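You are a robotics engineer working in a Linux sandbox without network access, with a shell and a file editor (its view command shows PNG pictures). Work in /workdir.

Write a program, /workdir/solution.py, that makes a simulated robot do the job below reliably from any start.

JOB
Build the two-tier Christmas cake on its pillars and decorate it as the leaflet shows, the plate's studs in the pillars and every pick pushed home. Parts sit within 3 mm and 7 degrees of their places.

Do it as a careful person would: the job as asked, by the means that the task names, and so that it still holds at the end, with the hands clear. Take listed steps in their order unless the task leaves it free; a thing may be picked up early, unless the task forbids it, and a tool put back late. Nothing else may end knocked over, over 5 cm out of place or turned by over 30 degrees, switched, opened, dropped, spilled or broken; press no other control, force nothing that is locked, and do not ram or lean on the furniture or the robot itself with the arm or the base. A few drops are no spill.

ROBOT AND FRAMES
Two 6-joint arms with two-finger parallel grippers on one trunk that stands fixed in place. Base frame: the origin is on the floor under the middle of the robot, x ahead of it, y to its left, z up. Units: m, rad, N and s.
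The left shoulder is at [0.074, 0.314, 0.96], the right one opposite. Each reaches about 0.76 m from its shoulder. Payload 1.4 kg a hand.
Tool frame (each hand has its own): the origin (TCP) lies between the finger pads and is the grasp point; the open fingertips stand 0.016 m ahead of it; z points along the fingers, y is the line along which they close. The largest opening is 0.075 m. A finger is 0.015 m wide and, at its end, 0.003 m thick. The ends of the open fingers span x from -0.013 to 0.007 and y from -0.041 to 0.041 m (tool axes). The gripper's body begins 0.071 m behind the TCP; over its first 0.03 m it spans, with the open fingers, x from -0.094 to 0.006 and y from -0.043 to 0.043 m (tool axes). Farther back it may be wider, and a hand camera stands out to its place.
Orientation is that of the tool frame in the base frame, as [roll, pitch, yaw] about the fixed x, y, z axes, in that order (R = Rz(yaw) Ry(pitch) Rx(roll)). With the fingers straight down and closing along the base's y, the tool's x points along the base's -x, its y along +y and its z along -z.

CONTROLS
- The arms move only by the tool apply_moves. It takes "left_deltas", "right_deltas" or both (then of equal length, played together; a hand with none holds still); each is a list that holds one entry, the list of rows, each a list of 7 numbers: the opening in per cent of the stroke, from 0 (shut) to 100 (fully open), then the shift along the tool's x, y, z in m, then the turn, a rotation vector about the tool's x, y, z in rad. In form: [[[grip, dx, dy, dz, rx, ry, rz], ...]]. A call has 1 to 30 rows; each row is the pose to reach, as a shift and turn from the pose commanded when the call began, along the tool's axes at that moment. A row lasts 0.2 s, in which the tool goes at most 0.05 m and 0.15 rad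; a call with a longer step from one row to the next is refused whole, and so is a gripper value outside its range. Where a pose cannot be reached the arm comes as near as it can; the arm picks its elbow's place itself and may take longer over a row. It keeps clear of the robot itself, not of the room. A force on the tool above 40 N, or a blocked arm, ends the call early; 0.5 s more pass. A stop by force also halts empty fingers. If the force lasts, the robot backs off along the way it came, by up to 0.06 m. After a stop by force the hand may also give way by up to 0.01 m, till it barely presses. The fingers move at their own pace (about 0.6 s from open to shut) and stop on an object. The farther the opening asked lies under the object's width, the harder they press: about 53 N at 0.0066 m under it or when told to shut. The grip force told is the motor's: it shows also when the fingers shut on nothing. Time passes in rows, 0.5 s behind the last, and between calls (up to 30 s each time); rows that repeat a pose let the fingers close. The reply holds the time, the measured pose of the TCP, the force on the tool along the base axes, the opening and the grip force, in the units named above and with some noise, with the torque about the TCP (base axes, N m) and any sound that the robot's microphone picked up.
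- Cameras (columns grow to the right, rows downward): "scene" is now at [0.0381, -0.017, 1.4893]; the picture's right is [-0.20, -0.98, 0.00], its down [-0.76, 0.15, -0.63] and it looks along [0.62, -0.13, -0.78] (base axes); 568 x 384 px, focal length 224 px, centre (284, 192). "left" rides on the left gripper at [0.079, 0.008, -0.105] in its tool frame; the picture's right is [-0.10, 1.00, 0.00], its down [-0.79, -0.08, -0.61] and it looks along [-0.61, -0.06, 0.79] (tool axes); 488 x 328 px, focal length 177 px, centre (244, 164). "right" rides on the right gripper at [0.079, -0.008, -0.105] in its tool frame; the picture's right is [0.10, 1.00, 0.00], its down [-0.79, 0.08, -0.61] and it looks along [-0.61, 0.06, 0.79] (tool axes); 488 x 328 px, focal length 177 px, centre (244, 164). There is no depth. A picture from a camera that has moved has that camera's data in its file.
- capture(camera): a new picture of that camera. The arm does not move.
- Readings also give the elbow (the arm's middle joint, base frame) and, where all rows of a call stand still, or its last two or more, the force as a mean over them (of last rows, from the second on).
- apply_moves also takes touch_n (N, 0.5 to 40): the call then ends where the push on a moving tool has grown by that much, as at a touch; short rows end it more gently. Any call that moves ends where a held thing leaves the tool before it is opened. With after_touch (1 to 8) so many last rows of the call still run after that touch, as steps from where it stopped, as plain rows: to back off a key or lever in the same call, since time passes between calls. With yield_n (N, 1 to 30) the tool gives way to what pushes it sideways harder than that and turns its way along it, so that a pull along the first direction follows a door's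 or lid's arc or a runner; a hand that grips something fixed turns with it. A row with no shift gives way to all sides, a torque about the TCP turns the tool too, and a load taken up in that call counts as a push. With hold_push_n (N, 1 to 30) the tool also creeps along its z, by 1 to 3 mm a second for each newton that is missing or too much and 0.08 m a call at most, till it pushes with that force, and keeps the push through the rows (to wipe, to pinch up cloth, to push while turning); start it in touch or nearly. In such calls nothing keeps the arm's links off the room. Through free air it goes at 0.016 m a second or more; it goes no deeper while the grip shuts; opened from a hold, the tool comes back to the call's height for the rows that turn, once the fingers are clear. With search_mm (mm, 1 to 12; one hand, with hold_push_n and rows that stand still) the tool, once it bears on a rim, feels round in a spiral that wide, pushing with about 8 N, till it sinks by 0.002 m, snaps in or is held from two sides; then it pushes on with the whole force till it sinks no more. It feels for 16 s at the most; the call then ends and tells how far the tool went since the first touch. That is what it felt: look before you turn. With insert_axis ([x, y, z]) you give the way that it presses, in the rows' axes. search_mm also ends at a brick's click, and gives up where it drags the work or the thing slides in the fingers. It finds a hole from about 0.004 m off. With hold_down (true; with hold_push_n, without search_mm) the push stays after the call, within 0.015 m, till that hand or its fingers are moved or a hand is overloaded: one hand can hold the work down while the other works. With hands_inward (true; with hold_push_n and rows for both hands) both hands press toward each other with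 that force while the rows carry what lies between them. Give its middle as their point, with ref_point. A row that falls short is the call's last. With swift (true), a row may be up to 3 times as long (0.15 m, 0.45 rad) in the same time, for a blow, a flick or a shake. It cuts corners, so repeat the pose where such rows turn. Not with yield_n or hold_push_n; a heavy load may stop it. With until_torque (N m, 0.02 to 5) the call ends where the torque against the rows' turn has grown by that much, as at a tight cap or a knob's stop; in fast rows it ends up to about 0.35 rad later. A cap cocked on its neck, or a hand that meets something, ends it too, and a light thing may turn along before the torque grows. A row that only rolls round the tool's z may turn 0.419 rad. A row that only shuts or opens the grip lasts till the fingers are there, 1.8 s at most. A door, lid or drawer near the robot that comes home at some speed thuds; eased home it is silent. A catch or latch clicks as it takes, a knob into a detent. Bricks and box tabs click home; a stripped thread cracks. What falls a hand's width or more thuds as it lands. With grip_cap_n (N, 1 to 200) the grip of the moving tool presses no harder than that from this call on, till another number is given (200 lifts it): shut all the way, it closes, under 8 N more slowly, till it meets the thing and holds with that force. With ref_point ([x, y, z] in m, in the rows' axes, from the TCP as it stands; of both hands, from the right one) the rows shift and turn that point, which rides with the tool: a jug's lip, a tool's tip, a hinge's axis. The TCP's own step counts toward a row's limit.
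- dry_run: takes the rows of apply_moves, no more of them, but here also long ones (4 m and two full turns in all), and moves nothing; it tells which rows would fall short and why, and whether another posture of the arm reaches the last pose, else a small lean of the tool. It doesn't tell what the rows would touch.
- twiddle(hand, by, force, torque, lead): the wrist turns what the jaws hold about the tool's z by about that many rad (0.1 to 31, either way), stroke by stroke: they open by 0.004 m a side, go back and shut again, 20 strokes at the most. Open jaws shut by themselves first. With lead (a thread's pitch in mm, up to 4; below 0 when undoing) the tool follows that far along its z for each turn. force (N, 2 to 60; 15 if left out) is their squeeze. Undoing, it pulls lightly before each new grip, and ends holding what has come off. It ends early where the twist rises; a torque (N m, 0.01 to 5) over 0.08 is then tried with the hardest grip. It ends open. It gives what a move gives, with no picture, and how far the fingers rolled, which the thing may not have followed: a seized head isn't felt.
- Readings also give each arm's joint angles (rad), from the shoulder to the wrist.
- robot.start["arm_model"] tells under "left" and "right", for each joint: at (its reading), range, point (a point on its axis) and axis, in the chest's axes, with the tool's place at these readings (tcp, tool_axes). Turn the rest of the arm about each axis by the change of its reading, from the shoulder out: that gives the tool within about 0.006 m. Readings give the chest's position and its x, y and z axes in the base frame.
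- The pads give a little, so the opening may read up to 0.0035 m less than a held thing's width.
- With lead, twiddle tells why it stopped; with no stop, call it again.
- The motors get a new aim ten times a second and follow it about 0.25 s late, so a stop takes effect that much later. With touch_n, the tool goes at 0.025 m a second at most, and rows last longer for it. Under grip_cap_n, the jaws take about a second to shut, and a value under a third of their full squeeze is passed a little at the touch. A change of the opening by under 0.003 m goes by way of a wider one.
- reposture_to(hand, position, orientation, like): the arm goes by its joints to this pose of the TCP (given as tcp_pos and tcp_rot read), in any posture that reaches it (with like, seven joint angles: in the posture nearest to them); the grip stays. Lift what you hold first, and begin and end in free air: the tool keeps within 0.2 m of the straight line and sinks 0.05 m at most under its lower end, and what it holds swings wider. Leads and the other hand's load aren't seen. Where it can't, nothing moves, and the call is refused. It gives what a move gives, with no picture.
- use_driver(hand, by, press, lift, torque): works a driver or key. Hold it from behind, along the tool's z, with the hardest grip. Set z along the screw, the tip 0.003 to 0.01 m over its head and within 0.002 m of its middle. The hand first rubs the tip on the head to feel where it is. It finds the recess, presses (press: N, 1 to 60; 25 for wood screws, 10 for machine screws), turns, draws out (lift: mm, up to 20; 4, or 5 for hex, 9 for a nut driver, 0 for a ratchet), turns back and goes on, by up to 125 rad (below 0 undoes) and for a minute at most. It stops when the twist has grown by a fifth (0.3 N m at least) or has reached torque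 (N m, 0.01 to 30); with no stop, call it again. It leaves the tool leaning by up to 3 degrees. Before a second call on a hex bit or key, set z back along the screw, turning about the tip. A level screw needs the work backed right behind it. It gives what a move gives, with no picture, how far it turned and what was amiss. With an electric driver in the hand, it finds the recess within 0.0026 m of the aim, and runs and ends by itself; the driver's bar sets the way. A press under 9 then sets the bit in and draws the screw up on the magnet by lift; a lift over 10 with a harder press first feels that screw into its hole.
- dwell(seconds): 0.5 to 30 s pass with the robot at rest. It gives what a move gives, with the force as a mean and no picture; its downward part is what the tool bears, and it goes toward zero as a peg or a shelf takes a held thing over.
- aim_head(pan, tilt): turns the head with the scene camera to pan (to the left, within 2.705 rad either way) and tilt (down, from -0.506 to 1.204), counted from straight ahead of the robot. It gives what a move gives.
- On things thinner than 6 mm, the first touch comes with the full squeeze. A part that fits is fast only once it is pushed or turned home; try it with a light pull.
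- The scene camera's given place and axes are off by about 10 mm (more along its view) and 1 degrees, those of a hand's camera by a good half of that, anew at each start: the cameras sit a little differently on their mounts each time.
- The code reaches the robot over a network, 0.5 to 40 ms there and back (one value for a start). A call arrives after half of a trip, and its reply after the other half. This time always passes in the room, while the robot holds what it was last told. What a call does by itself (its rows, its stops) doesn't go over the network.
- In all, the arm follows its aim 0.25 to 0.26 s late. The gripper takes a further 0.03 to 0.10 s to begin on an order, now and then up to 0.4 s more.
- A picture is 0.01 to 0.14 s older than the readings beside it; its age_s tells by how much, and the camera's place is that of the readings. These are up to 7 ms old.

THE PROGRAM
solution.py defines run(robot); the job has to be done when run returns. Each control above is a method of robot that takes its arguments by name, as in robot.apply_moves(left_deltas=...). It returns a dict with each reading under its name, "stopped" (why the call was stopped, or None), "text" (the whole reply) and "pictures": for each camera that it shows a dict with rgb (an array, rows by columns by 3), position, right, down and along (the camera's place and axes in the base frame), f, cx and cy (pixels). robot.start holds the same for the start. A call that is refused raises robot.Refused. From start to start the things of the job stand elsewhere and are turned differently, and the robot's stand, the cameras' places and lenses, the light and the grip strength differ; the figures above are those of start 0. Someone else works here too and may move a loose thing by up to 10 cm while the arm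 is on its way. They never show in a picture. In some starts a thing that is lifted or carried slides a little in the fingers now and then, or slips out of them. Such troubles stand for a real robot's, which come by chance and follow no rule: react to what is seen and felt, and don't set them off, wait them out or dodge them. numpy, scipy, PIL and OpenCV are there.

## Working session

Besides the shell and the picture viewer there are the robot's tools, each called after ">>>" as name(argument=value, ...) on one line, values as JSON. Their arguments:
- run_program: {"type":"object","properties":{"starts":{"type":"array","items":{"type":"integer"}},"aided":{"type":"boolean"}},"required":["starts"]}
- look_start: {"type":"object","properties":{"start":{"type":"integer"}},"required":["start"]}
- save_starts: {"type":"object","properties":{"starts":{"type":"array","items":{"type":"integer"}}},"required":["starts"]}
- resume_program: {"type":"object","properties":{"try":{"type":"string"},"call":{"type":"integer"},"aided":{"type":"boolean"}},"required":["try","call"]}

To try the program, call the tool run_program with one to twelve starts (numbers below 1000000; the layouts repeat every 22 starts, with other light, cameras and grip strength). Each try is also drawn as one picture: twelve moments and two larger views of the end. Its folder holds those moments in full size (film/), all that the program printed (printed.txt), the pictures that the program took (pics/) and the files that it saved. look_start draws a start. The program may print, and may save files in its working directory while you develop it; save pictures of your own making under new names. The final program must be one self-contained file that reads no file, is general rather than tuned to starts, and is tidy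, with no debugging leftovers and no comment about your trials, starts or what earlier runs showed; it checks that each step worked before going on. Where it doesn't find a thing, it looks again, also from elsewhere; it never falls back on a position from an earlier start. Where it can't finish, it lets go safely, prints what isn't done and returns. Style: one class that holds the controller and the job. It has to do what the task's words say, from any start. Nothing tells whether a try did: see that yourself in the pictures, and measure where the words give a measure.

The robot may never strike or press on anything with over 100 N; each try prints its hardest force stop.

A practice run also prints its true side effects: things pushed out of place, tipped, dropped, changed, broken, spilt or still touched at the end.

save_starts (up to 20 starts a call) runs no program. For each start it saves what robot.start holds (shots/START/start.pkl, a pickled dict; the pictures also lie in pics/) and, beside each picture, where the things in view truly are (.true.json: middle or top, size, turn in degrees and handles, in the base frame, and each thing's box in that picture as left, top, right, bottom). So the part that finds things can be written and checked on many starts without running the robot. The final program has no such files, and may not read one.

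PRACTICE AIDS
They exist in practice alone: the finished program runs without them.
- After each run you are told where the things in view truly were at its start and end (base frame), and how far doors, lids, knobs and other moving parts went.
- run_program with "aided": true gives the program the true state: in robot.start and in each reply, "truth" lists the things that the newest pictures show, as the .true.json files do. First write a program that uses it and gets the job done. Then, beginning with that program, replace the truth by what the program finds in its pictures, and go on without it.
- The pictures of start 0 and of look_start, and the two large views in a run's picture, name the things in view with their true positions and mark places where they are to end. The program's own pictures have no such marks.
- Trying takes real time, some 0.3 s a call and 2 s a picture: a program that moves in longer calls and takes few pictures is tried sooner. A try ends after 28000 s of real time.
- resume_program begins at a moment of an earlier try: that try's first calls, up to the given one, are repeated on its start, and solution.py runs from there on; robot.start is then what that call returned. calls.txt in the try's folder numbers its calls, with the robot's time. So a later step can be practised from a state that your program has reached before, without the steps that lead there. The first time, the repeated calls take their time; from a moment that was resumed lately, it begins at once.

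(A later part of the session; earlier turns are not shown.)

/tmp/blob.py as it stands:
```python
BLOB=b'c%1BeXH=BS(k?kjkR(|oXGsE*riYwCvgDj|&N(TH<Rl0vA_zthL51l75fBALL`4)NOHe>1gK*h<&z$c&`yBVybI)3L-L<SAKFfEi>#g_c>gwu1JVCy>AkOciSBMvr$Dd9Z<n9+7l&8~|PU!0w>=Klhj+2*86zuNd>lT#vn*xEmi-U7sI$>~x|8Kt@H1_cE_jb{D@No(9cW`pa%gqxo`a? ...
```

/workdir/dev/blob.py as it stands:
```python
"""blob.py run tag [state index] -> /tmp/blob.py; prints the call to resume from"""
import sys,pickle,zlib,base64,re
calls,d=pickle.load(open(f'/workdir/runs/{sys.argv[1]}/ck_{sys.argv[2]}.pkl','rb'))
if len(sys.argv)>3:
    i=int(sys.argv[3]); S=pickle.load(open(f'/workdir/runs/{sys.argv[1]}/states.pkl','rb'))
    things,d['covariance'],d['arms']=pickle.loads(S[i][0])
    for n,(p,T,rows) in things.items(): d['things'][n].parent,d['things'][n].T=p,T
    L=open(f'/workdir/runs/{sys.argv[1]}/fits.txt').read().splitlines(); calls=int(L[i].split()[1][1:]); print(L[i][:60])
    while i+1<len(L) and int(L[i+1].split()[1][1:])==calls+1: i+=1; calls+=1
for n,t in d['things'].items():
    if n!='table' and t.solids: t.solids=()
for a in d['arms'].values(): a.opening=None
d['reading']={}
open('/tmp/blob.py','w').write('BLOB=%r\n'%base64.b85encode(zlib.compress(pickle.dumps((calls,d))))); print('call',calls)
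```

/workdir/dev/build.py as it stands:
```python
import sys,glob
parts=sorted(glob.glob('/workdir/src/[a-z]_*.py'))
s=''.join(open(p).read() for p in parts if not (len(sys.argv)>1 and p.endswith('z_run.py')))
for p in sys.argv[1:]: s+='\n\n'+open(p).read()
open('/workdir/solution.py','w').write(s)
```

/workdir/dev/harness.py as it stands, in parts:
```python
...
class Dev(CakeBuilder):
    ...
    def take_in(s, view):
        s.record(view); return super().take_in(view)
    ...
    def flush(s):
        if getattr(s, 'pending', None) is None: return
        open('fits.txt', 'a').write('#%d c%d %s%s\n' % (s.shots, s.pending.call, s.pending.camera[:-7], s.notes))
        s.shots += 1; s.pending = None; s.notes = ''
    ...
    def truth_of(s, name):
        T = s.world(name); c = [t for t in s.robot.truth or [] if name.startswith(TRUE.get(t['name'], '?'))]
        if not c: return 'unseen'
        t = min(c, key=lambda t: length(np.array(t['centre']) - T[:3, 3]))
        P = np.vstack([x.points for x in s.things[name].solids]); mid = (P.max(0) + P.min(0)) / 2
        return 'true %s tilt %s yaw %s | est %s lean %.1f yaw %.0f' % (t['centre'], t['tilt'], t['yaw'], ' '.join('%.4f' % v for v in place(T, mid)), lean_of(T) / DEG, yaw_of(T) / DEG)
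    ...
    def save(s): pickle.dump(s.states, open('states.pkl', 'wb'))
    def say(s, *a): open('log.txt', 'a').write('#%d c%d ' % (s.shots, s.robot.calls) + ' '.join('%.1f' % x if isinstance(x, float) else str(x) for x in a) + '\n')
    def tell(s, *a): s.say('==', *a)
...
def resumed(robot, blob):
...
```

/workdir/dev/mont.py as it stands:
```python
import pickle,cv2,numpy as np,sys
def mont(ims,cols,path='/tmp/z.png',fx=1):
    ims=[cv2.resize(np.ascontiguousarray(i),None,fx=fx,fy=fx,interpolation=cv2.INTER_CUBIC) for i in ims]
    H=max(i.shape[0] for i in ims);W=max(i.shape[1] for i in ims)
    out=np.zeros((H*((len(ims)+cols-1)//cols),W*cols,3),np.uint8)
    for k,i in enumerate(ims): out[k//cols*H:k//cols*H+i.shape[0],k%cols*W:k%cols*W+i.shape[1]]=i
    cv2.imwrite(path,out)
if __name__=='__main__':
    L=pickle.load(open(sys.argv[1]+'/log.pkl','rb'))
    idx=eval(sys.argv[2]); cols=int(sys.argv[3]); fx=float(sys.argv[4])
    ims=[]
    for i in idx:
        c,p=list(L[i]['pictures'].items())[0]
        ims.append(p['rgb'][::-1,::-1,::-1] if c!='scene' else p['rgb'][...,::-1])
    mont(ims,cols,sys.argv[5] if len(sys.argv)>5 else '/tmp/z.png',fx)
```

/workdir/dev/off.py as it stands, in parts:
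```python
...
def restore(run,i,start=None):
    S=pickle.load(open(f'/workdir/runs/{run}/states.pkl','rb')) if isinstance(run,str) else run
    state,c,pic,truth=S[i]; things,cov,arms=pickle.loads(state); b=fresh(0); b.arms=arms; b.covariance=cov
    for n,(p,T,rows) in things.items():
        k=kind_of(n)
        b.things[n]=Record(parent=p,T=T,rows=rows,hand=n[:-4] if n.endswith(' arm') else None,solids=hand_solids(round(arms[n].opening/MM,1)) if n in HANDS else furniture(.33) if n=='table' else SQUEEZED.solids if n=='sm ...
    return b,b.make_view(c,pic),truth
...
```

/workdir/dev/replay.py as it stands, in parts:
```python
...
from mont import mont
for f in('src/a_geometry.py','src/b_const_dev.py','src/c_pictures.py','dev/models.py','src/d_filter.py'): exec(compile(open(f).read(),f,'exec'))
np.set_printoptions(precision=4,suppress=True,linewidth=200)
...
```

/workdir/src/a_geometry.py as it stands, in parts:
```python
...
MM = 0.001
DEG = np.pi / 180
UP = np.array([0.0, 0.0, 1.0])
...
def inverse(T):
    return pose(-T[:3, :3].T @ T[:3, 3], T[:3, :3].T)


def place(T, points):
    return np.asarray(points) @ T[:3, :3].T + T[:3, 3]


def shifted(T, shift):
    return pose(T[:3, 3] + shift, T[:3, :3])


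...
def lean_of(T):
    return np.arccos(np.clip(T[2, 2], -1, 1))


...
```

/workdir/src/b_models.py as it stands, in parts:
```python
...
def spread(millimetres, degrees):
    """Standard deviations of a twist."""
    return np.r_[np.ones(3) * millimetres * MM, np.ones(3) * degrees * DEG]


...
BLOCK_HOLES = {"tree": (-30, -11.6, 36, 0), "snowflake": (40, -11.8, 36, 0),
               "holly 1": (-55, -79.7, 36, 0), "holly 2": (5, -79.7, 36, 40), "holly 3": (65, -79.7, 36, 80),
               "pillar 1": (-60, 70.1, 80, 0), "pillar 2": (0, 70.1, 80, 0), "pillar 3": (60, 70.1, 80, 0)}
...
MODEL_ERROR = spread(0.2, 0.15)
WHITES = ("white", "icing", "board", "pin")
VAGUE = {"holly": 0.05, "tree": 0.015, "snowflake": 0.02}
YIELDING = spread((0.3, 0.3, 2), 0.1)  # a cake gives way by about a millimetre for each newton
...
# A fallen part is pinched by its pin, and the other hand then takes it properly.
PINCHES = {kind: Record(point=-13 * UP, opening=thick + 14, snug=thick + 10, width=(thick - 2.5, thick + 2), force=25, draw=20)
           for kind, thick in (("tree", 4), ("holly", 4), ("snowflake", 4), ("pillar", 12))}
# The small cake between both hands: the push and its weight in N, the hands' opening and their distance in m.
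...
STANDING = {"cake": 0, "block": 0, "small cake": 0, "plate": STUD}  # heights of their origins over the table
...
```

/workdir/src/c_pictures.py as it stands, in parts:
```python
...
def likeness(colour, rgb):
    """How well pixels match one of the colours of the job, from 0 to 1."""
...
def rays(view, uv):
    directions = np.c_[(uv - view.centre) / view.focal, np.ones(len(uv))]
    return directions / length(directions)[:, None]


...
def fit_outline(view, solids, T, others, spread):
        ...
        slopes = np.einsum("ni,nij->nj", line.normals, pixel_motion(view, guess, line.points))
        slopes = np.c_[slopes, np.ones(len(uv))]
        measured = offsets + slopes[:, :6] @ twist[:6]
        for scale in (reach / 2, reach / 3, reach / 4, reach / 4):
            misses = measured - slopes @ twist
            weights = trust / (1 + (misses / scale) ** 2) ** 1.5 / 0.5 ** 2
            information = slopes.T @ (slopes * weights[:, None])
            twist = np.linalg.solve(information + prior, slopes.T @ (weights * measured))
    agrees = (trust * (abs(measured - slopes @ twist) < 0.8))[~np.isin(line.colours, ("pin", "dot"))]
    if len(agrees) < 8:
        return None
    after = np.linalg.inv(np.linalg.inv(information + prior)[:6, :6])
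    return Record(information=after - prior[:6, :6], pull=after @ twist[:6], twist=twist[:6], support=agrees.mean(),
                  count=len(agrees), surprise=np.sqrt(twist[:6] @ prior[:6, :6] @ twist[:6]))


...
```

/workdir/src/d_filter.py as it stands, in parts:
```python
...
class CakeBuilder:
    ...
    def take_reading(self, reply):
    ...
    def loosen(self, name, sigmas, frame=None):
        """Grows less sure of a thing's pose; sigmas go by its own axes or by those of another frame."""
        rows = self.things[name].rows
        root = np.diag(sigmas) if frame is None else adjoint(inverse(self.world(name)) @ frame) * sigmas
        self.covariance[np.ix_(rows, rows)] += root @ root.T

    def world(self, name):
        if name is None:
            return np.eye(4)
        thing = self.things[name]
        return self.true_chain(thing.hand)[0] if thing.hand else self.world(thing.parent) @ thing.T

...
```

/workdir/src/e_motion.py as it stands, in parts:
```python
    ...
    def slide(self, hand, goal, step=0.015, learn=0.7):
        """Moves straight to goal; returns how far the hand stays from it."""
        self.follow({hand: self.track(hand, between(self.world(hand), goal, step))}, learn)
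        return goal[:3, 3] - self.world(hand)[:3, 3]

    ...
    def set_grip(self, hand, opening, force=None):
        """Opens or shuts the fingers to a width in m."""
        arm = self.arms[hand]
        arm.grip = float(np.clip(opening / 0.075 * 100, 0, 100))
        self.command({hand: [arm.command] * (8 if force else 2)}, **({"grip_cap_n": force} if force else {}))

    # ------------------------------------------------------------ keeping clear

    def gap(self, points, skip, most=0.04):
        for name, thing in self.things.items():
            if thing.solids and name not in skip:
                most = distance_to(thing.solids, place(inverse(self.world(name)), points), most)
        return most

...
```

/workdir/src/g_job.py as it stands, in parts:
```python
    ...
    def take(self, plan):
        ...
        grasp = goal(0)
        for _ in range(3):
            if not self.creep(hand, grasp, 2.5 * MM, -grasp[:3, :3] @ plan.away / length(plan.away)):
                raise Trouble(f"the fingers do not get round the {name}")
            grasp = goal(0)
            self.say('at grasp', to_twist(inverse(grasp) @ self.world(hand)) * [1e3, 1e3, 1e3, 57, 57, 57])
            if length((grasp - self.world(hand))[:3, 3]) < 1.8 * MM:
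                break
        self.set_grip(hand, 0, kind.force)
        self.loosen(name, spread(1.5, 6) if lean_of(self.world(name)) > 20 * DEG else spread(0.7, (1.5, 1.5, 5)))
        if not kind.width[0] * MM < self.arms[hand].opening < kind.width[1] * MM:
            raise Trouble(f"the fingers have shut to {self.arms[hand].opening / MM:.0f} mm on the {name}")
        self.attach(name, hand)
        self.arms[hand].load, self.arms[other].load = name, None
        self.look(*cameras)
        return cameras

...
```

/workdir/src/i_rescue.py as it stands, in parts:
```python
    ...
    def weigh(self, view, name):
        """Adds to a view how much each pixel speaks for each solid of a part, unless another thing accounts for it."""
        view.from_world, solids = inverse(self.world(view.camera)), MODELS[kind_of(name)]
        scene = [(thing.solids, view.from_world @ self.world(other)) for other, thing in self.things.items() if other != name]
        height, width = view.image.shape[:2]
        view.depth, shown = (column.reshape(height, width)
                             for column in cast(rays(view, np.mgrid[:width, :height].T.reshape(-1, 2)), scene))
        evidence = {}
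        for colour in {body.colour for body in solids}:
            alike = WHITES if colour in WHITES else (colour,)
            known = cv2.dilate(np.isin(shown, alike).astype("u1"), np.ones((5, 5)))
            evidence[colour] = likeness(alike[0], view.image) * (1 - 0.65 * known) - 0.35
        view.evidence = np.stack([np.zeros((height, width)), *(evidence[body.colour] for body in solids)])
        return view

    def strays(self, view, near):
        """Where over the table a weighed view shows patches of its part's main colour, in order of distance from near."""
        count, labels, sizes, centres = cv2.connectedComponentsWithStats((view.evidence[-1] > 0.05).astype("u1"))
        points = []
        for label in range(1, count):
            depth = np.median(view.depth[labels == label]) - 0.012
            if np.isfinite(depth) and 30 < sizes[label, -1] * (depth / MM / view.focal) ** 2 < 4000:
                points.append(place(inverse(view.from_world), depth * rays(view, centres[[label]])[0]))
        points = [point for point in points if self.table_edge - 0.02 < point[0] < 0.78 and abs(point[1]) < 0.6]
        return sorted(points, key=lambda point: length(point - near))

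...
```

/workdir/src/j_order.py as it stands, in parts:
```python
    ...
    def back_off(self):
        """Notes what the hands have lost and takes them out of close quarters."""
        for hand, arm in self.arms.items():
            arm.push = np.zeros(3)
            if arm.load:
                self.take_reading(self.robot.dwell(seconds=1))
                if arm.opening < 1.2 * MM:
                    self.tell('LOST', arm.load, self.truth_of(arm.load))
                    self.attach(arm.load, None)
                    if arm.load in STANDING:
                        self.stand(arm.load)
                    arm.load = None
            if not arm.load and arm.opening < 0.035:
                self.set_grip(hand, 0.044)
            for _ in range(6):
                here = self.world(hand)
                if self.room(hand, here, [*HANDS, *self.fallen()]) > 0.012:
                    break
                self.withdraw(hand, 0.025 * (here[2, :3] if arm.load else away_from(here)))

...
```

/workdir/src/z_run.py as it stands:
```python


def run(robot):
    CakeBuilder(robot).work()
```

```bash
cd /workdir && cat dev/show.py | head -40; grep -n "^#3[3-7] \|^#1[6-8] " runs/057_start4/fits.txt | cut -c1-60; grep -n "^#9[0-9] \|^#10[01] " runs/057_start5/fits.txt | cut -c1-30; cat dev/off.py | head -60
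```

```text
"""show.py run 'idx list' cols half [raw]: crops about the hand's TCP"""
exec(open('/workdir/dev/off.py').read())
run=sys.argv[1]; S=pickle.load(open(f'/workdir/runs/{run}/states.pkl','rb')); ims=[]; half=int(sys.argv[4]); mode=sys.argv[5] if len(sys.argv)>5 else 'o'
name=sys.argv[6] if len(sys.argv)>6 else None
for i in eval(sys.argv[2]):
    b,v,t=relook(S,i); print(t[:300])
    o=draw(b,v); raw=cv2.resize((255*(v.image/255)**.8)[...,::-1].astype('u1'),None,fx=3,fy=3,interpolation=cv2.INTER_CUBIC)
    u=np.array([244,164.]) if v.camera!='scene camera' else np.array([284,192.])
    if name: u=pixels(v,(inverse(b.world(v.camera))@b.world(name))[:3,3])
    if v.camera!='scene camera': raw=raw[::-1,::-1]; u=np.array([488,328])-u
    for m in mode:
        im=o if m=='o' else raw
        if half: 
            im=cv2.getRectSubPix(np.ascontiguousarray(im),(half*6,half*6),tuple(map(float,u*3))); im=cv2.resize(im,(380,380),interpolation=cv2.INTER_CUBIC)
        else: im=cv2.resize(im,None,fx=.45,fy=.45,interpolation=cv2.INTER_AREA)
        im=np.ascontiguousarray(im); cv2.putText(im,str(i),(5,20),0,.7,(0,255,255),2); ims.append(im)
mont(ims,int(sys.argv[3]))
17:#16 c49 scene ALL:443/0.79/1.2 cake:135/0.93/1.5 block:82
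18:#17 c50 scene ALL:443/0.77/0.8 cake:135/0.91/1.2 block:82
19:#18 c51 scene ALL:443/0.79/0.8 cake:135/0.92/1.1 block:82
34:#33 c81 scene ALL:443/0.78/0.9 cake:135/0.91/0.5 block:82
35:#34 c83 left left:124/0.90/0.7 ALL:722/0.90/1.7 cake:230/
36:#35 c85 left left:124/0.85/0.5 ALL:765/0.90/0.7 cake:386/
37:#36 c87 left left:124/0.93/0.5 ALL:584/0.93/1.2 cake:291/
38:#37 c89 left left:124/0.97/0.5 ALL:321/0.94/1.1 cake:308/
91:#90 c238 right right:130/0.
92:#91 c239 scene ALL:584/0.78
93:#92 c240 scene ALL:584/0.78
94:#93 c241 scene ALL:584/0.77
95:#94 c243 left left:112/0.98
96:#95 c245 right right:130/0.
97:#96 c247 left left:112/0.99
98:#97 c249 left left:112/1.00
99:#98 c250 scene ALL:564/0.71
100:#99 c253 left left:112/0.9
101:#100 c255 right right:130/
102:#101 c257 right right:130/
import sys,pickle,json,glob,time,os; sys.path.insert(0,'/workdir/dev')
from mont import mont
for f in sorted(glob.glob('/workdir/src/[a-y]_*.py'))[:3]: exec(compile(open(f).read(),f,'exec'))
exec(compile(''.join(open(f).read() for f in sorted(glob.glob('/workdir/src/[a-y]_*.py'))[3:]),'cls','exec'))
exec(open('/workdir/dev/harness.py').read())
CakeBuilder.notes=""
def fresh(start): return CakeBuilder(Record(start=pickle.load(open(f'/workdir/shots/{start}/start.pkl','rb'))))
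def truths(start): return json.load(open(f'/workdir/shots/{start}/pics/000_scene.true.json'))['things']
def restore(run,i,start=None):
    S=pickle.load(open(f'/workdir/runs/{run}/states.pkl','rb')) if isinstance(run,str) else run
    state,c,pic,truth=S[i]; things,cov,arms=pickle.loads(state); b=fresh(0); b.arms=arms; b.covariance=cov
    for n,(p,T,rows) in things.items():
        k=kind_of(n)
        b.things[n]=Record(parent=p,T=T,rows=rows,hand=n[:-4] if n.endswith(' arm') else None,solids=hand_solids(round(arms[n].opening/MM,1)) if n in HANDS else furniture(.33) if n=='table' else SQUEEZED.solids if n=='small cake' and p=='right' else MODELS.get(k,()),error=SQUEEZED.error if n=='small cake' and p=='right' else MODEL_ERROR)
    return b,b.make_view(c,pic),truth
def replay(run,first,last,start=None,show=None):
    """carries the filter through the pictures of a run (joints from the pictures)"""
    S=pickle.load(open(f'/workdir/runs/{run}/states.pkl','rb')); b,v,t=restore(S,first); b.__class__=Dev; ims=[]
    for i in range(first,last+1):
        arms=pickle.loads(S[i][0])[2]
        for h in HANDS:
            b.note_joints(h,arms[h].joints); b.arms[h].opening=arms[h].opening; b.things[h].solids=hand_solids(round(arms[h].opening/MM,1))
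        v=CakeBuilder.make_view(b,S[i][1],S[i][2]); b.notes=''; t0=time.time(); b.take_in(v); print('#%d %s%s %.1fs'%(i,S[i][1],b.notes,time.time()-t0)); ims.append(draw(b,v))
    return b,ims
def relook(S,i):
    b,v,t=restore(S,i); b.__class__=Dev; b.notes=''; b.take_in(v); return b,v,'#%d %s%s'%(i,S[i][1],b.notes)
def layout(start):
    d={}
    for f in glob.glob(f'/workdir/shots/{start}/pics/*.true.json'):
        for t in json.load(open(f))['things']: d[TRUE[t['name']]]=t
    L={n:upright([*d[n]['centre'][:2],TABLE_Z+STANDING[n]*MM],d[n]['yaw']*DEG) for n in STANDING if n in d}
    if 'block' not in L: L['block']=upright([*d['tree']['centre'][:2],TABLE_Z],d['tree']['yaw']*DEG)@pose((.03,.0116,0))
    return L
def ideal(start):
    b=fresh(start); b.furnish(); b.table_edge=.35; b.things['table'].solids=furniture(.33)
    for n,T in layout(start).items(): b.reset(n,None,T,spread(1,1))
    return b
```

```bash
cd /workdir && cat > /tmp/v1.py <<'EOF'
exec(open('/workdir/dev/off.py').read())
ims=[]
for run,i,name in eval(sys.argv[1]):
    b,v,t=restore(run,i); b.table_edge=.35; b.things[name].solids=(); b.take_in(v); b.weigh(v,name)
    im=(255*(v.image/255)**.8)[...,::-1].astype('u1').copy(); e=im.copy(); e[v.evidence[-1]>0.05]=(255,0,255)
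    print(run,i,[(p*1e3).round() for p in b.strays(v,np.array([.5,.1,.75]))])
    for x in (im,e):
        x=cv2.resize(x,(732,492),interpolation=cv2.INTER_CUBIC)
        ims.append(np.ascontiguousarray(x[::-1,::-1]) if v.camera!='scene camera' else x)
mont(ims,2)
EOF
python3 /tmp/v1.py "[('057_start4',33,'holly 3'),('057_start4',37,'holly 3'),('057_start5',91,'tree')]"
```

```text
057_start4 33 []
057_start4 37 [array([474.0, 29.0, 769.0])]
057_start5 91 [array([700.0, 3.0, 751.0])]
```

View /tmp/z.png

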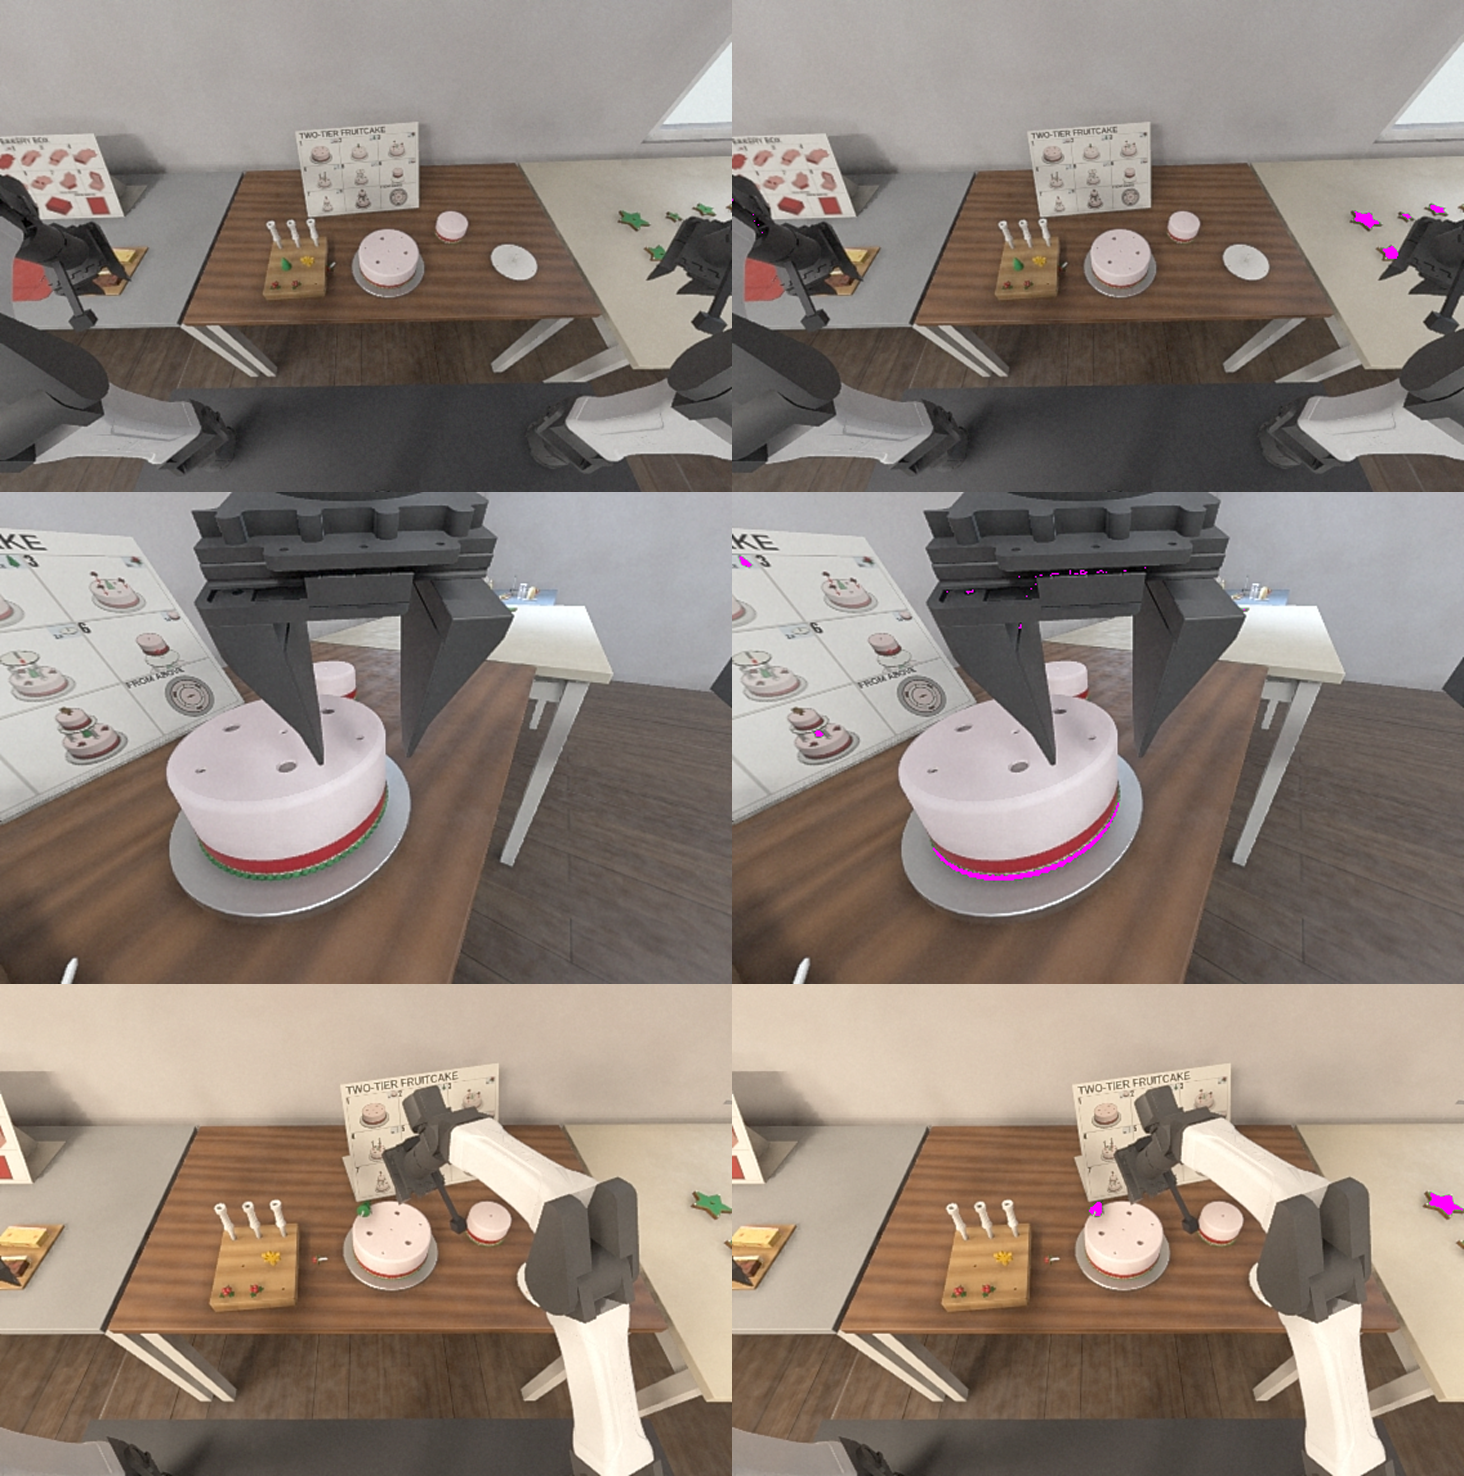

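```bash
cd /workdir && python3 dev/show.py 057_start4 '[20,21,22,25,26,27,28,29]' 4 40 o 'holly 3' | grep -o "^#[0-9]* [a-z]*\|holly3[^ ]*" | tr '\n' ' '
```

```text
#20 left holly3:61/0.12/2.4! holly3:65/0.15/2.1! #21 left holly3:16/0.00/1.2! holly3:16/0.00/1.2! #22 left holly3:15/0.55/1.0! holly3:12/0.70/1.1 #25 right holly3:34/0.50/1.5! holly3:34/0.50/1.4! #26 left #27 right holly3:32/0.51/1.0! holly3:32/0.51/1.0 #28 left #29 right holly3:26/0.45/1.0! holly3:26/0.46/1.0! 
```

View /tmp/z.png

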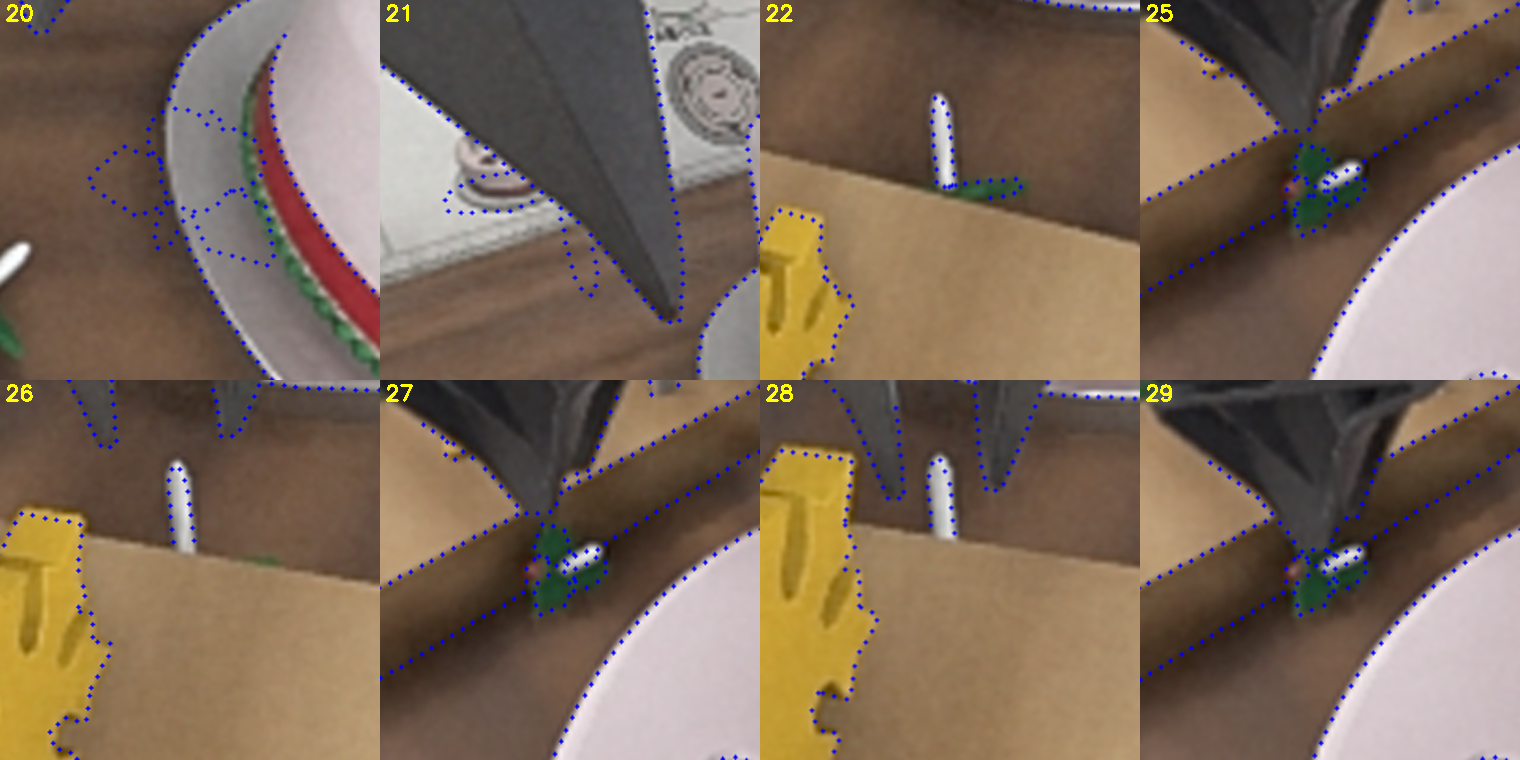

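```bash
cd /workdir && python3 dev/blob.py 057_start2 holly 28 && cat > /tmp/t10.py <<'EOF'
def run(robot):
    b = resumed(robot, BLOB)
    try:
        for w in (4.0, 3.0, 2.5, 2.0):
            b.set_grip('left', 0.012)
            b.set_grip('left', w * MM, 15)
            b.tell('ask', w, b.arms['left'].opening * 1e4, b.reading['left_finger_force'])
            b.take_reading(b.robot.dwell(seconds=1))
            b.tell('   ', w, b.arms['left'].opening * 1e4, b.reading['left_finger_force'])
        b.slide('left', shifted(b.world('left'), 0.035 * UP), 0.006)
        b.tell('up', b.arms['left'].opening * 1e4, b.reading['left_finger_force'], b.truth_of('holly 3'))
        b.set_grip('right', 0.002, 15); b.tell('empty', b.arms['right'].opening * 1e4, b.reading['right_finger_force'])
        b.set_grip('right', 0.0, 15); b.tell('empty', b.arms['right'].opening * 1e4, b.reading['right_finger_force'])
    finally:
        b.flush(); b.save()
EOF
python3 dev/build.py dev/harness.py /tmp/blob.py /tmp/t10.py
```

```text
#28 c77 right right:140/0.76/0.6 ALL:485/0.85/1.2 cake:331/0
call 77
```

>>> resume_program(try="057_start2", call=77, aided=true)

```text
start 2: the program crashed; ended at 172 s after 13 calls; force stops 0; side effects: tc holly2 broken; tc holly2 is still touched; picture: runs/058_start2/film.png
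truly, at the start (base frame, m): large fruit cake middle [0.598, -0.034, 0.783], turned -73.0 degrees; cake pillar middle [0.634, 0.291, 0.817], turned -111.0 degrees; holly pick middle [0.495, 0.34, 0.773], turned -111.0 degrees; cake pillar middle [0.612, 0.235, 0.817], turned -111.0 degrees; holly pick middle [0.473, 0.286, 0.773], turned -71.0 degrees; cake pillar middle [0.59, 0.179, 0.817], turned -111.0 degrees; holly pick middle [0.45, 0.232, 0.773], turned -31.0 degrees; sugar fir tree middle [0.546, 0.293, 0.792], turned -111.0 degrees; separator plate middle [0.466, -0.339, 0.763], turned -94.0 degrees; small fruit cake middle [0.717, -0.264, 0.77], turned -73.0 degrees; snowflake topper middle [0.521, 0.228, 0.789], turned -111.0 degrees; pillar block middle [0.547, 0.261, 0.758], turned -111.0 degrees
truly, at the end (base frame, m): large fruit cake middle [0.598, -0.034, 0.783], turned -73.0 degrees; cake pillar middle [0.634, 0.291, 0.817], turned -111.0 degrees; holly pick middle [0.495, 0.34, 0.773], turned -111.0 degrees; cake pillar middle [0.612, 0.235, 0.817], turned -111.0 degrees; holly pick middle [0.473, 0.286, 0.773], turned -71.0 degrees; cake pillar middle [0.59, 0.18, 0.817], turned -111.0 degrees; holly pick middle [0.375, 0.131, 0.757], turned -93.0 degrees; sugar fir tree middle [0.546, 0.293, 0.792], turned -111.0 degrees; separator plate middle [0.466, -0.339, 0.763], turned -94.0 degrees; small fruit cake middle [0.717, -0.264, 0.77], turned -73.0 degrees; snowflake topper middle [0.521, 0.228, 0.789], turned -111.0 degrees; pillar block middle [0.547, 0.261, 0.758], turned -111.0 degrees
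Traceback (most recent call last):
  File "solution.py", line 2131, in run
    b.set_grip('left', w * MM, 15)
    ~~~~~~~~~~^^^^^^^^^^^^^^^^^^^^
  File "solution.py", line 1039, in set_grip
    self.command({hand: [arm.command] * (8 if force else 2)}, **({"grip_cap_n": force} if force else {}))
    ~~~~~~~~~~~~^^^^^^^^^^^^^^^^^^^^^^^^^^^^^^^^^^^^^^^^^^^^^^^^^^^^^^^^^^^^^^^^^^^^^^^^^^^^^^^^^^^^^^^^^
  File "solution.py", line 950, in command
    raise Trouble(f"the robot was {stop}")
<run_path>.Trouble: the robot was stopped in row 6 (left hand): the held thing left the tool; the commanded pose is now the measured one
```

```bash
cd /workdir && cut -c1-200 runs/058_start2/log.txt
```

```text
#0 c79 == ask 4.0 37.0 1.3
#0 c80 ==     4.0 37.0 1.2
#0 c82 == ask 3.0 28.0 3.3
#0 c83 ==     3.0 28.0 3.3
#0 c85 == ask 2.5 28.0 2.6
#0 c86 ==     2.5 28.0 2.3
c88 == STOPPED stopped in row 6 (left hand): the held thing left the tool; the commanded pose is now the measured one
c89 == reposture
c90 == reposture
```

```bash
cd /workdir && cat > /tmp/t10.py <<'EOF'
def run(robot):
    b = resumed(robot, BLOB)
    try:
        for w in (3.0,):
            b.set_grip('left', w * MM, 15)
            b.tell('ask', w, b.arms['left'].opening * 1e4, b.reading['left_finger_force'])
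        b.set_grip('right', 0.003, 15); b.tell('empty', b.arms['right'].opening * 1e4, b.reading['right_finger_force'])
        b.set_grip('right', 0.012, 15); b.tell('empty', b.arms['right'].opening * 1e4, b.reading['right_finger_force'])
        b.set_grip('right', 0.002, 15); b.tell('empty', b.arms['right'].opening * 1e4, b.reading['right_finger_force'])
        b.set_grip('right', 0.012, 15); b.tell('empty', b.arms['right'].opening * 1e4, b.reading['right_finger_force'])
        b.set_grip('right', 0.0, 15); b.tell('empty', b.arms['right'].opening * 1e4, b.reading['right_finger_force'])
        b.slide('left', shifted(b.world('left'), 0.035 * UP), 0.006)
        b.tell('up', b.arms['left'].opening * 1e4, b.reading['left_finger_force'], b.truth_of('holly 3'))
    except Trouble as e: b.tell(e)
    finally:
        b.flush(); b.save()
EOF
python3 dev/build.py dev/harness.py /tmp/blob.py /tmp/t10.py
```

```text
(no output)
```

>>> resume_program(try="057_start2", call=77, aided=true)

```text
start 2: the program ran to its end; ended at 175 s after 7 calls; force stops 0; side effects: tc holly2 broken; tc holly2 is still touched; picture: runs/059_start2/film.png
truly, at the start (base frame, m): large fruit cake middle [0.598, -0.034, 0.783], turned -73.0 degrees; cake pillar middle [0.634, 0.291, 0.817], turned -111.0 degrees; holly pick middle [0.495, 0.34, 0.773], turned -111.0 degrees; cake pillar middle [0.612, 0.235, 0.817], turned -111.0 degrees; holly pick middle [0.473, 0.286, 0.773], turned -71.0 degrees; cake pillar middle [0.59, 0.179, 0.817], turned -111.0 degrees; holly pick middle [0.45, 0.232, 0.773], turned -31.0 degrees; sugar fir tree middle [0.546, 0.293, 0.792], turned -111.0 degrees; separator plate middle [0.466, -0.339, 0.763], turned -94.0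 degrees; small fruit cake middle [0.717, -0.264, 0.77], turned -73.0 degrees; snowflake topper middle [0.521, 0.228, 0.789], turned -111.0 degrees; pillar block middle [0.547, 0.261, 0.758], turned -111.0 degrees
truly, at the end (base frame, m): large fruit cake middle [0.598, -0.034, 0.783], turned -73.0 degrees; cake pillar middle [0.634, 0.291, 0.817], turned -111.0 degrees; cake pillar middle [0.612, 0.235, 0.817], turned -111.0 degrees; holly pick middle [0.473, 0.286, 0.773], turned -71.0 degrees; cake pillar middle [0.59, 0.18, 0.817], turned -111.0 degrees; holly pick middle [0.373, 0.132, 0.79], turned -93.0 degrees; sugar fir tree middle [0.546, 0.293, 0.792], turned -111.0 degrees; separator plate middle [0.466, -0.339, 0.763], turned -94.0 degrees; small fruit cake middle [0.717, -0.264, 0.77], turned -73.0 degrees; snowflake topper middle [0.521, 0.228, 0.789], turned -111.0 degrees; pillar block middle [0.547, 0.261, 0.758], turned -111.0 degrees
```

```bash
cd /workdir && cut -c1-200 runs/059_start2/log.txt
```

```text
#0 c78 == ask 3.0 31.0 2.1
#0 c79 == empty 22.0 0.0
#0 c80 == empty 121.0 0.1
#0 c81 == empty 28.0 0.1
#0 c82 == empty 118.0 0.0
#0 c83 == empty 0.0 0.0
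#0 c84 == up 31.0 2.3 true [0.373, 0.132, 0.79] tilt 179 yaw -93.0 | est 0.3987 0.1186 0.7587 lean 179.1 yaw 145
```

```bash
cd /workdir && printf 'def run(robot):\n    robot.dwell(seconds=1)\n' > solution.py
```

```text
(no output)
```

>>> resume_program(try="057_start2", call=77)

```text
start 2: the program ran to its end; ended at 154 s after 1 calls; force stops 0; side effects: none; picture: runs/060_start2/film.png
truly, at the start (base frame, m): large fruit cake middle [0.598, -0.034, 0.783], turned -73.0 degrees; cake pillar middle [0.634, 0.291, 0.817], turned -111.0 degrees; holly pick middle [0.495, 0.34, 0.773], turned -111.0 degrees; cake pillar middle [0.612, 0.235, 0.817], turned -111.0 degrees; holly pick middle [0.473, 0.286, 0.773], turned -71.0 degrees; cake pillar middle [0.59, 0.179, 0.817], turned -111.0 degrees; holly pick middle [0.45, 0.232, 0.773], turned -31.0 degrees; sugar fir tree middle [0.546, 0.293, 0.792], turned -111.0 degrees; separator plate middle [0.466, -0.339, 0.763], turned -94.0 degrees; small fruit cake middle [0.717, -0.264, 0.77], turned -73.0 degrees; snowflake topper middle [0.521, 0.228, 0.789], turned -111.0 degrees; pillar block middle [0.547, 0.261, 0.758], turned -111.0 degrees
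truly, at the end (base frame, m): large fruit cake middle [0.598, -0.034, 0.783], turned -73.0 degrees; cake pillar middle [0.634, 0.291, 0.817], turned -111.0 degrees; cake pillar middle [0.612, 0.235, 0.817], turned -111.0 degrees; holly pick middle [0.473, 0.286, 0.773], turned -71.0 degrees; cake pillar middle [0.59, 0.18, 0.817], turned -111.0 degrees; holly pick middle [0.374, 0.131, 0.757], turned -93.0 degrees; sugar fir tree middle [0.546, 0.293, 0.792], turned -111.0 degrees; separator plate middle [0.466, -0.339, 0.763], turned -94.0 degrees; small fruit cake middle [0.717, -0.264, 0.77], turned -73.0 degrees; snowflake topper middle [0.521, 0.228, 0.789], turned -111.0 degrees; pillar block middle [0.547, 0.261, 0.758], turned -111.0 degrees
```

```bash
cd /workdir && cat > solution.py <<'EOF'
def run(robot):
    def go(ws, **k):
        r = robot.apply_moves(left_deltas=[[[w / 0.75, 0, 0, 0, 0, 0, 0] for w in ws]], **k)
        print(ws[0], ws[-1], r['left_opening'], r['left_finger_force'], r['time'], r['stopped'])
    go([14 - 0.4 * k for k in range(1, 29)] + [2.8], grip_cap_n=200)
    go([2.8] * 3)
EOF
```

```text
(no output)
```

>>> resume_program(try="057_start2", call=77)

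```text
start 2: the program ran to its end; ended at 161 s after 2 calls; force stops 0; side effects: tc holly2 is still touched; picture: runs/061_start2/film.png
truly, at the start (base frame, m): large fruit cake middle [0.598, -0.034, 0.783], turned -73.0 degrees; cake pillar middle [0.634, 0.291, 0.817], turned -111.0 degrees; holly pick middle [0.495, 0.34, 0.773], turned -111.0 degrees; cake pillar middle [0.612, 0.235, 0.817], turned -111.0 degrees; holly pick middle [0.473, 0.286, 0.773], turned -71.0 degrees; cake pillar middle [0.59, 0.179, 0.817], turned -111.0 degrees; holly pick middle [0.45, 0.232, 0.773], turned -31.0 degrees; sugar fir tree middle [0.546, 0.293, 0.792], turned -111.0 degrees; separator plate middle [0.466, -0.339, 0.763], turned -94.0 degrees; small fruit cake middle [0.717, -0.264, 0.77], turned -73.0 degrees; snowflake topper middle [0.521, 0.228, 0.789], turned -111.0 degrees; pillar block middle [0.547, 0.261, 0.758], turned -111.0 degrees
truly, at the end (base frame, m): large fruit cake middle [0.598, -0.034, 0.783], turned -73.0 degrees; cake pillar middle [0.634, 0.291, 0.817], turned -111.0 degrees; cake pillar middle [0.612, 0.235, 0.817], turned -111.0 degrees; holly pick middle [0.473, 0.286, 0.773], turned -71.0 degrees; cake pillar middle [0.59, 0.18, 0.817], turned -111.0 degrees; holly pick middle [0.374, 0.131, 0.757], turned -93.0 degrees; sugar fir tree middle [0.546, 0.293, 0.792], turned -111.0 degrees; separator plate middle [0.466, -0.339, 0.763], turned -94.0 degrees; small fruit cake middle [0.717, -0.264, 0.77], turned -73.0 degrees; snowflake topper middle [0.521, 0.228, 0.789], turned -111.0 degrees; pillar block middle [0.547, 0.261, 0.758], turned -111.0 degrees
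13.6 2.8 0.0031 6.1 160.3 None
2.8 2.8 0.0031 6.0 161.4 None
```

```bash
cd /workdir && cat > solution.py <<'EOF'
def run(robot):
    def go(ws, **k):
        r = robot.apply_moves(left_deltas=[[[w / 0.75, 0, 0, 0, 0, 0, 0] for w in ws]], **k)
        print(ws[0], ws[-1], r['left_opening'], r['left_finger_force'], r['time'], r['stopped'])
    go([0] * 10, grip_cap_n=5)
    go([0] * 3)
EOF
```

```text
(no output)
```

>>> resume_program(try="057_start2", call=77)

```text
start 2: the program ran to its end; ended at 157 s after 2 calls; force stops 0; side effects: tc holly2 broken; tc holly2 is still touched; picture: runs/062_start2/film.png
truly, at the start (base frame, m): large fruit cake middle [0.598, -0.034, 0.783], turned -73.0 degrees; cake pillar middle [0.634, 0.291, 0.817], turned -111.0 degrees; holly pick middle [0.495, 0.34, 0.773], turned -111.0 degrees; cake pillar middle [0.612, 0.235, 0.817], turned -111.0 degrees; holly pick middle [0.473, 0.286, 0.773], turned -71.0 degrees; cake pillar middle [0.59, 0.179, 0.817], turned -111.0 degrees; holly pick middle [0.45, 0.232, 0.773], turned -31.0 degrees; sugar fir tree middle [0.546, 0.293, 0.792], turned -111.0 degrees; separator plate middle [0.466, -0.339, 0.763], turned -94.0 degrees; small fruit cake middle [0.717, -0.264, 0.77], turned -73.0 degrees; snowflake topper middle [0.521, 0.228, 0.789], turned -111.0 degrees; pillar block middle [0.547, 0.261, 0.758], turned -111.0 degrees
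truly, at the end (base frame, m): large fruit cake middle [0.598, -0.034, 0.783], turned -73.0 degrees; cake pillar middle [0.634, 0.291, 0.817], turned -111.0 degrees; cake pillar middle [0.612, 0.235, 0.817], turned -111.0 degrees; holly pick middle [0.473, 0.286, 0.773], turned -71.0 degrees; cake pillar middle [0.59, 0.18, 0.817], turned -111.0 degrees; holly pick middle [0.374, 0.131, 0.757], turned -93.0 degrees; sugar fir tree middle [0.546, 0.293, 0.792], turned -111.0 degrees; separator plate middle [0.466, -0.339, 0.763], turned -94.0 degrees; small fruit cake middle [0.717, -0.264, 0.77], turned -73.0 degrees; snowflake topper middle [0.521, 0.228, 0.789], turned -111.0 degrees; pillar block middle [0.547, 0.261, 0.758], turned -111.0 degrees
0 0 0.0022 7.8 155.7 None
0 0 0.0022 8.8 156.8 None
```

```bash
cd /workdir && python3 - <<'EOF'
def sub(p,a,b):
    s=open(p).read(); assert a in s,(p,a); open(p,'w').write(s.replace(a,b))
sub('src/c_pictures.py','''    agrees = (trust * (abs(measured - slopes @ twist) < 0.8))[~np.isin(line.colours, ("pin", "dot"))]
    if len(agrees) < 8:
        return None
''','''    agrees = trust * (abs(measured - slopes @ twist) < 0.8)
    faint = np.isin(line.colours, ("pin", "dot"))
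    if not faint.any() or agrees[faint].mean() < 0.7:  # such outlines count only where they show well
        agrees = agrees[~faint]
    if len(agrees) < 8:
        return None
''')
sub('src/i_rescue.py','''            alike = WHITES if colour in WHITES else (colour,)
            known = cv2.dilate(np.isin(shown, alike).astype("u1"), np.ones((5, 5)))
            evidence[colour] = likeness(alike[0], view.image) * (1 - 0.65 * known) - 0.35
''','''            alike = next(group for group in (WHITES, TRIMMINGS, (colour,)) if colour in group)
            known = cv2.dilate(np.isin(shown, alike).astype("u1"), np.ones((5, 5)))
            evidence[colour] = likeness("white" if colour in WHITES else colour, view.image) * (1 - 0.65 * known) - 0.35
''')
sub('src/b_models.py','''WHITES = ("white", "icing", "board", "pin")
''','''WHITES, TRIMMINGS = ("white", "icing", "board", "pin"), ("red", "green")
''')
sub('src/i_rescue.py','''            depth = np.median(view.depth[labels == label]) - 0.012
            if np.isfinite(depth) and 30 < sizes[label, -1] * (depth / MM / view.focal) ** 2 < 4000:
                points.append(place(inverse(view.from_world), depth * rays(view, centres[[label]])[0]))
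        points = [point for point in points if self.table_edge - 0.02 < point[0] < 0.78 and abs(point[1]) < 0.6]
''','''            depths = np.sort(view.depth[labels == label]) - 0.012
            nearest, usual = depths[0], depths[len(depths) // 2]
            for depth in (nearest, usual) if nearest < usual - 0.04 else (usual,):
                if np.isfinite(depth) and 20 < sizes[label, -1] * (depth / MM / view.focal) ** 2 < 4000:
                    points.append(place(inverse(view.from_world), depth * rays(view, centres[[label]])[0]))
        points = [point for point in points if self.table_edge - 0.02 < point[0] < 0.78 and abs(point[1]) < 0.6
                  and self.gap(point[None], [*STANDING, *BLOCK_HOLES, "table"]) > 0.03]
''')
sub('src/b_models.py','''PINCHES = {kind: Record(point=-13 * UP, opening=thick + 14, snug=thick + 10, width=(thick - 2.5, thick + 2), force=25, draw=20)
           for kind, thick in (("tree", 4), ("holly", 4), ("snowflake", 4), ("pillar", 12))}''',
'''PINCHES = {kind: Record(point=-13 * UP, opening=thick + 14, snug=thick + 10, width=(thick - 1.3, thick + 2), force=None, draw=20)
           for kind, thick in (("tree", 3.5), ("holly", 3.5), ("snowflake", 3.5), ("pillar", 11.5))}''')
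sub('src/e_motion.py','''    # ------------------------------------------------------------ keeping clear
''','''    def pinch(self, hand, opening):
        """Closes slowly to just under a thin thing's width, since a cap on the grip comes too late for it."""
        arm, grip = self.arms[hand], opening / 0.075 * 100
        rows = [[float(step), 0, 0, 0, 0, 0, 0] for step in (*np.linspace(arm.grip, grip, 28)[1:], grip, grip, grip)]
        arm.grip = grip
        self.take_reading(self.robot.apply_moves(**{hand + "_deltas": [rows]}, grip_cap_n=200))

    def holds_something(self, hand):
        return self.arms[hand].opening > 1.2 * MM and self.reading[hand + "_finger_force"] > 2

    # ------------------------------------------------------------ keeping clear
''')
sub('src/g_job.py','''        self.set_grip(hand, 0, kind.force)
        self.loosen(name, spread(1.5, 6) if lean_of(self.world(name)) > 20 * DEG else spread(0.7, (1.5, 1.5, 5)))
        if not kind.width[0] * MM < self.arms[hand].opening < kind.width[1] * MM:
''','''        if kind.force:
            self.set_grip(hand, 0, kind.force)
        else:
            self.pinch(hand, kind.width[0] * MM)
        self.say('grip', self.arms[hand].opening * 1e4, self.reading[hand + '_finger_force'])
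        self.loosen(name, spread(1.5, 6) if lean_of(self.world(name)) > 20 * DEG else spread(0.7, (1.5, 1.5, 5)))
        if not (self.holds_something(hand) and kind.width[0] * MM < self.arms[hand].opening < kind.width[1] * MM):
''')
sub('src/j_order.py','''                if arm.opening < 1.2 * MM:
''','''                if not self.holds_something(hand):
''')
EOF
python3 /tmp/v1.py "[('057_start4',33,'holly 3'),('057_start4',34,'holly 3'),('057_start4',35,'holly 3'),('057_start4',37,'holly 3'),('057_start5',91,'tree'),('057_start5',94,'tree'),('057_start1',16,'holly 2'),('057_start1',23,'holly 2'),('057_start1',24,'holly 2')]"; grep stray runs/057_start1/log.txt | cut -c1-200 | head; grep "^#1[5-9] \|^#2[0-6] " runs/057_start1/fits.txt | cut -c1-20 | tr '\n' ' '
```

```text
057_start4 33 []
057_start4 34 []
057_start4 35 [array([532.0, 151.0, 751.0])]
057_start4 37 []
057_start5 91 [array([616.0, 3.0, 846.0]), array([700.0, 3.0, 751.0])]
057_start5 94 [array([624.0, -2.0, 834.0])]
057_start1 16 []
057_start1 23 []
057_start1 24 []
#17 c47 stray [340.0 -525.1 1166.7] [array([339.6, -524.7, 1166.5])]
#21 c54 stray [338.9 -523.2 1166.7] [array([338.8, -523.0, 1166.6])]
#25 c61 stray [576.0 51.4 770.1] [array([518.1, 48.2, 770.6])]
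#30 c71 stray [552.3 -145.0 767.1] [array([512.6, -132.4, 769.0])]
#34 c79 stray [337.5 -526.6 1167.2] [array([337.4, -526.5, 1167.1])]
#42 c92 stray [337.9 -529.3 1165.1] [array([337.7, -529.0, 1165.1])]
#46 c99 stray [574.2 48.8 770.1] [array([514.5, 43.6, 770.2])]
#52 c112 stray [475.9 7.5 769.9] [array([500.7, 32.8, 767.5])]
#54 c116 stray [461.2 156.6 787.1] [array([471.5, 163.9, 785.7])]
#88 c219 stray [575.0 83.8 749.2] [array([573.8, 82.6, 749.4])]
#15 c45 scene cake:1 #16 c46 scene ALL:48 #17 c47 scene ALL:48 #18 c48 scene ALL:48 #19 c52 scene cake:1 #20 c53 scene ALL:48 #21 c54 scene ALL:48 #22 c55 scene ALL:48 #23 c56 scene ALL:48 #24 c59 left left:12 #25 c61 left left:12 #26 c63 left left:12 
```

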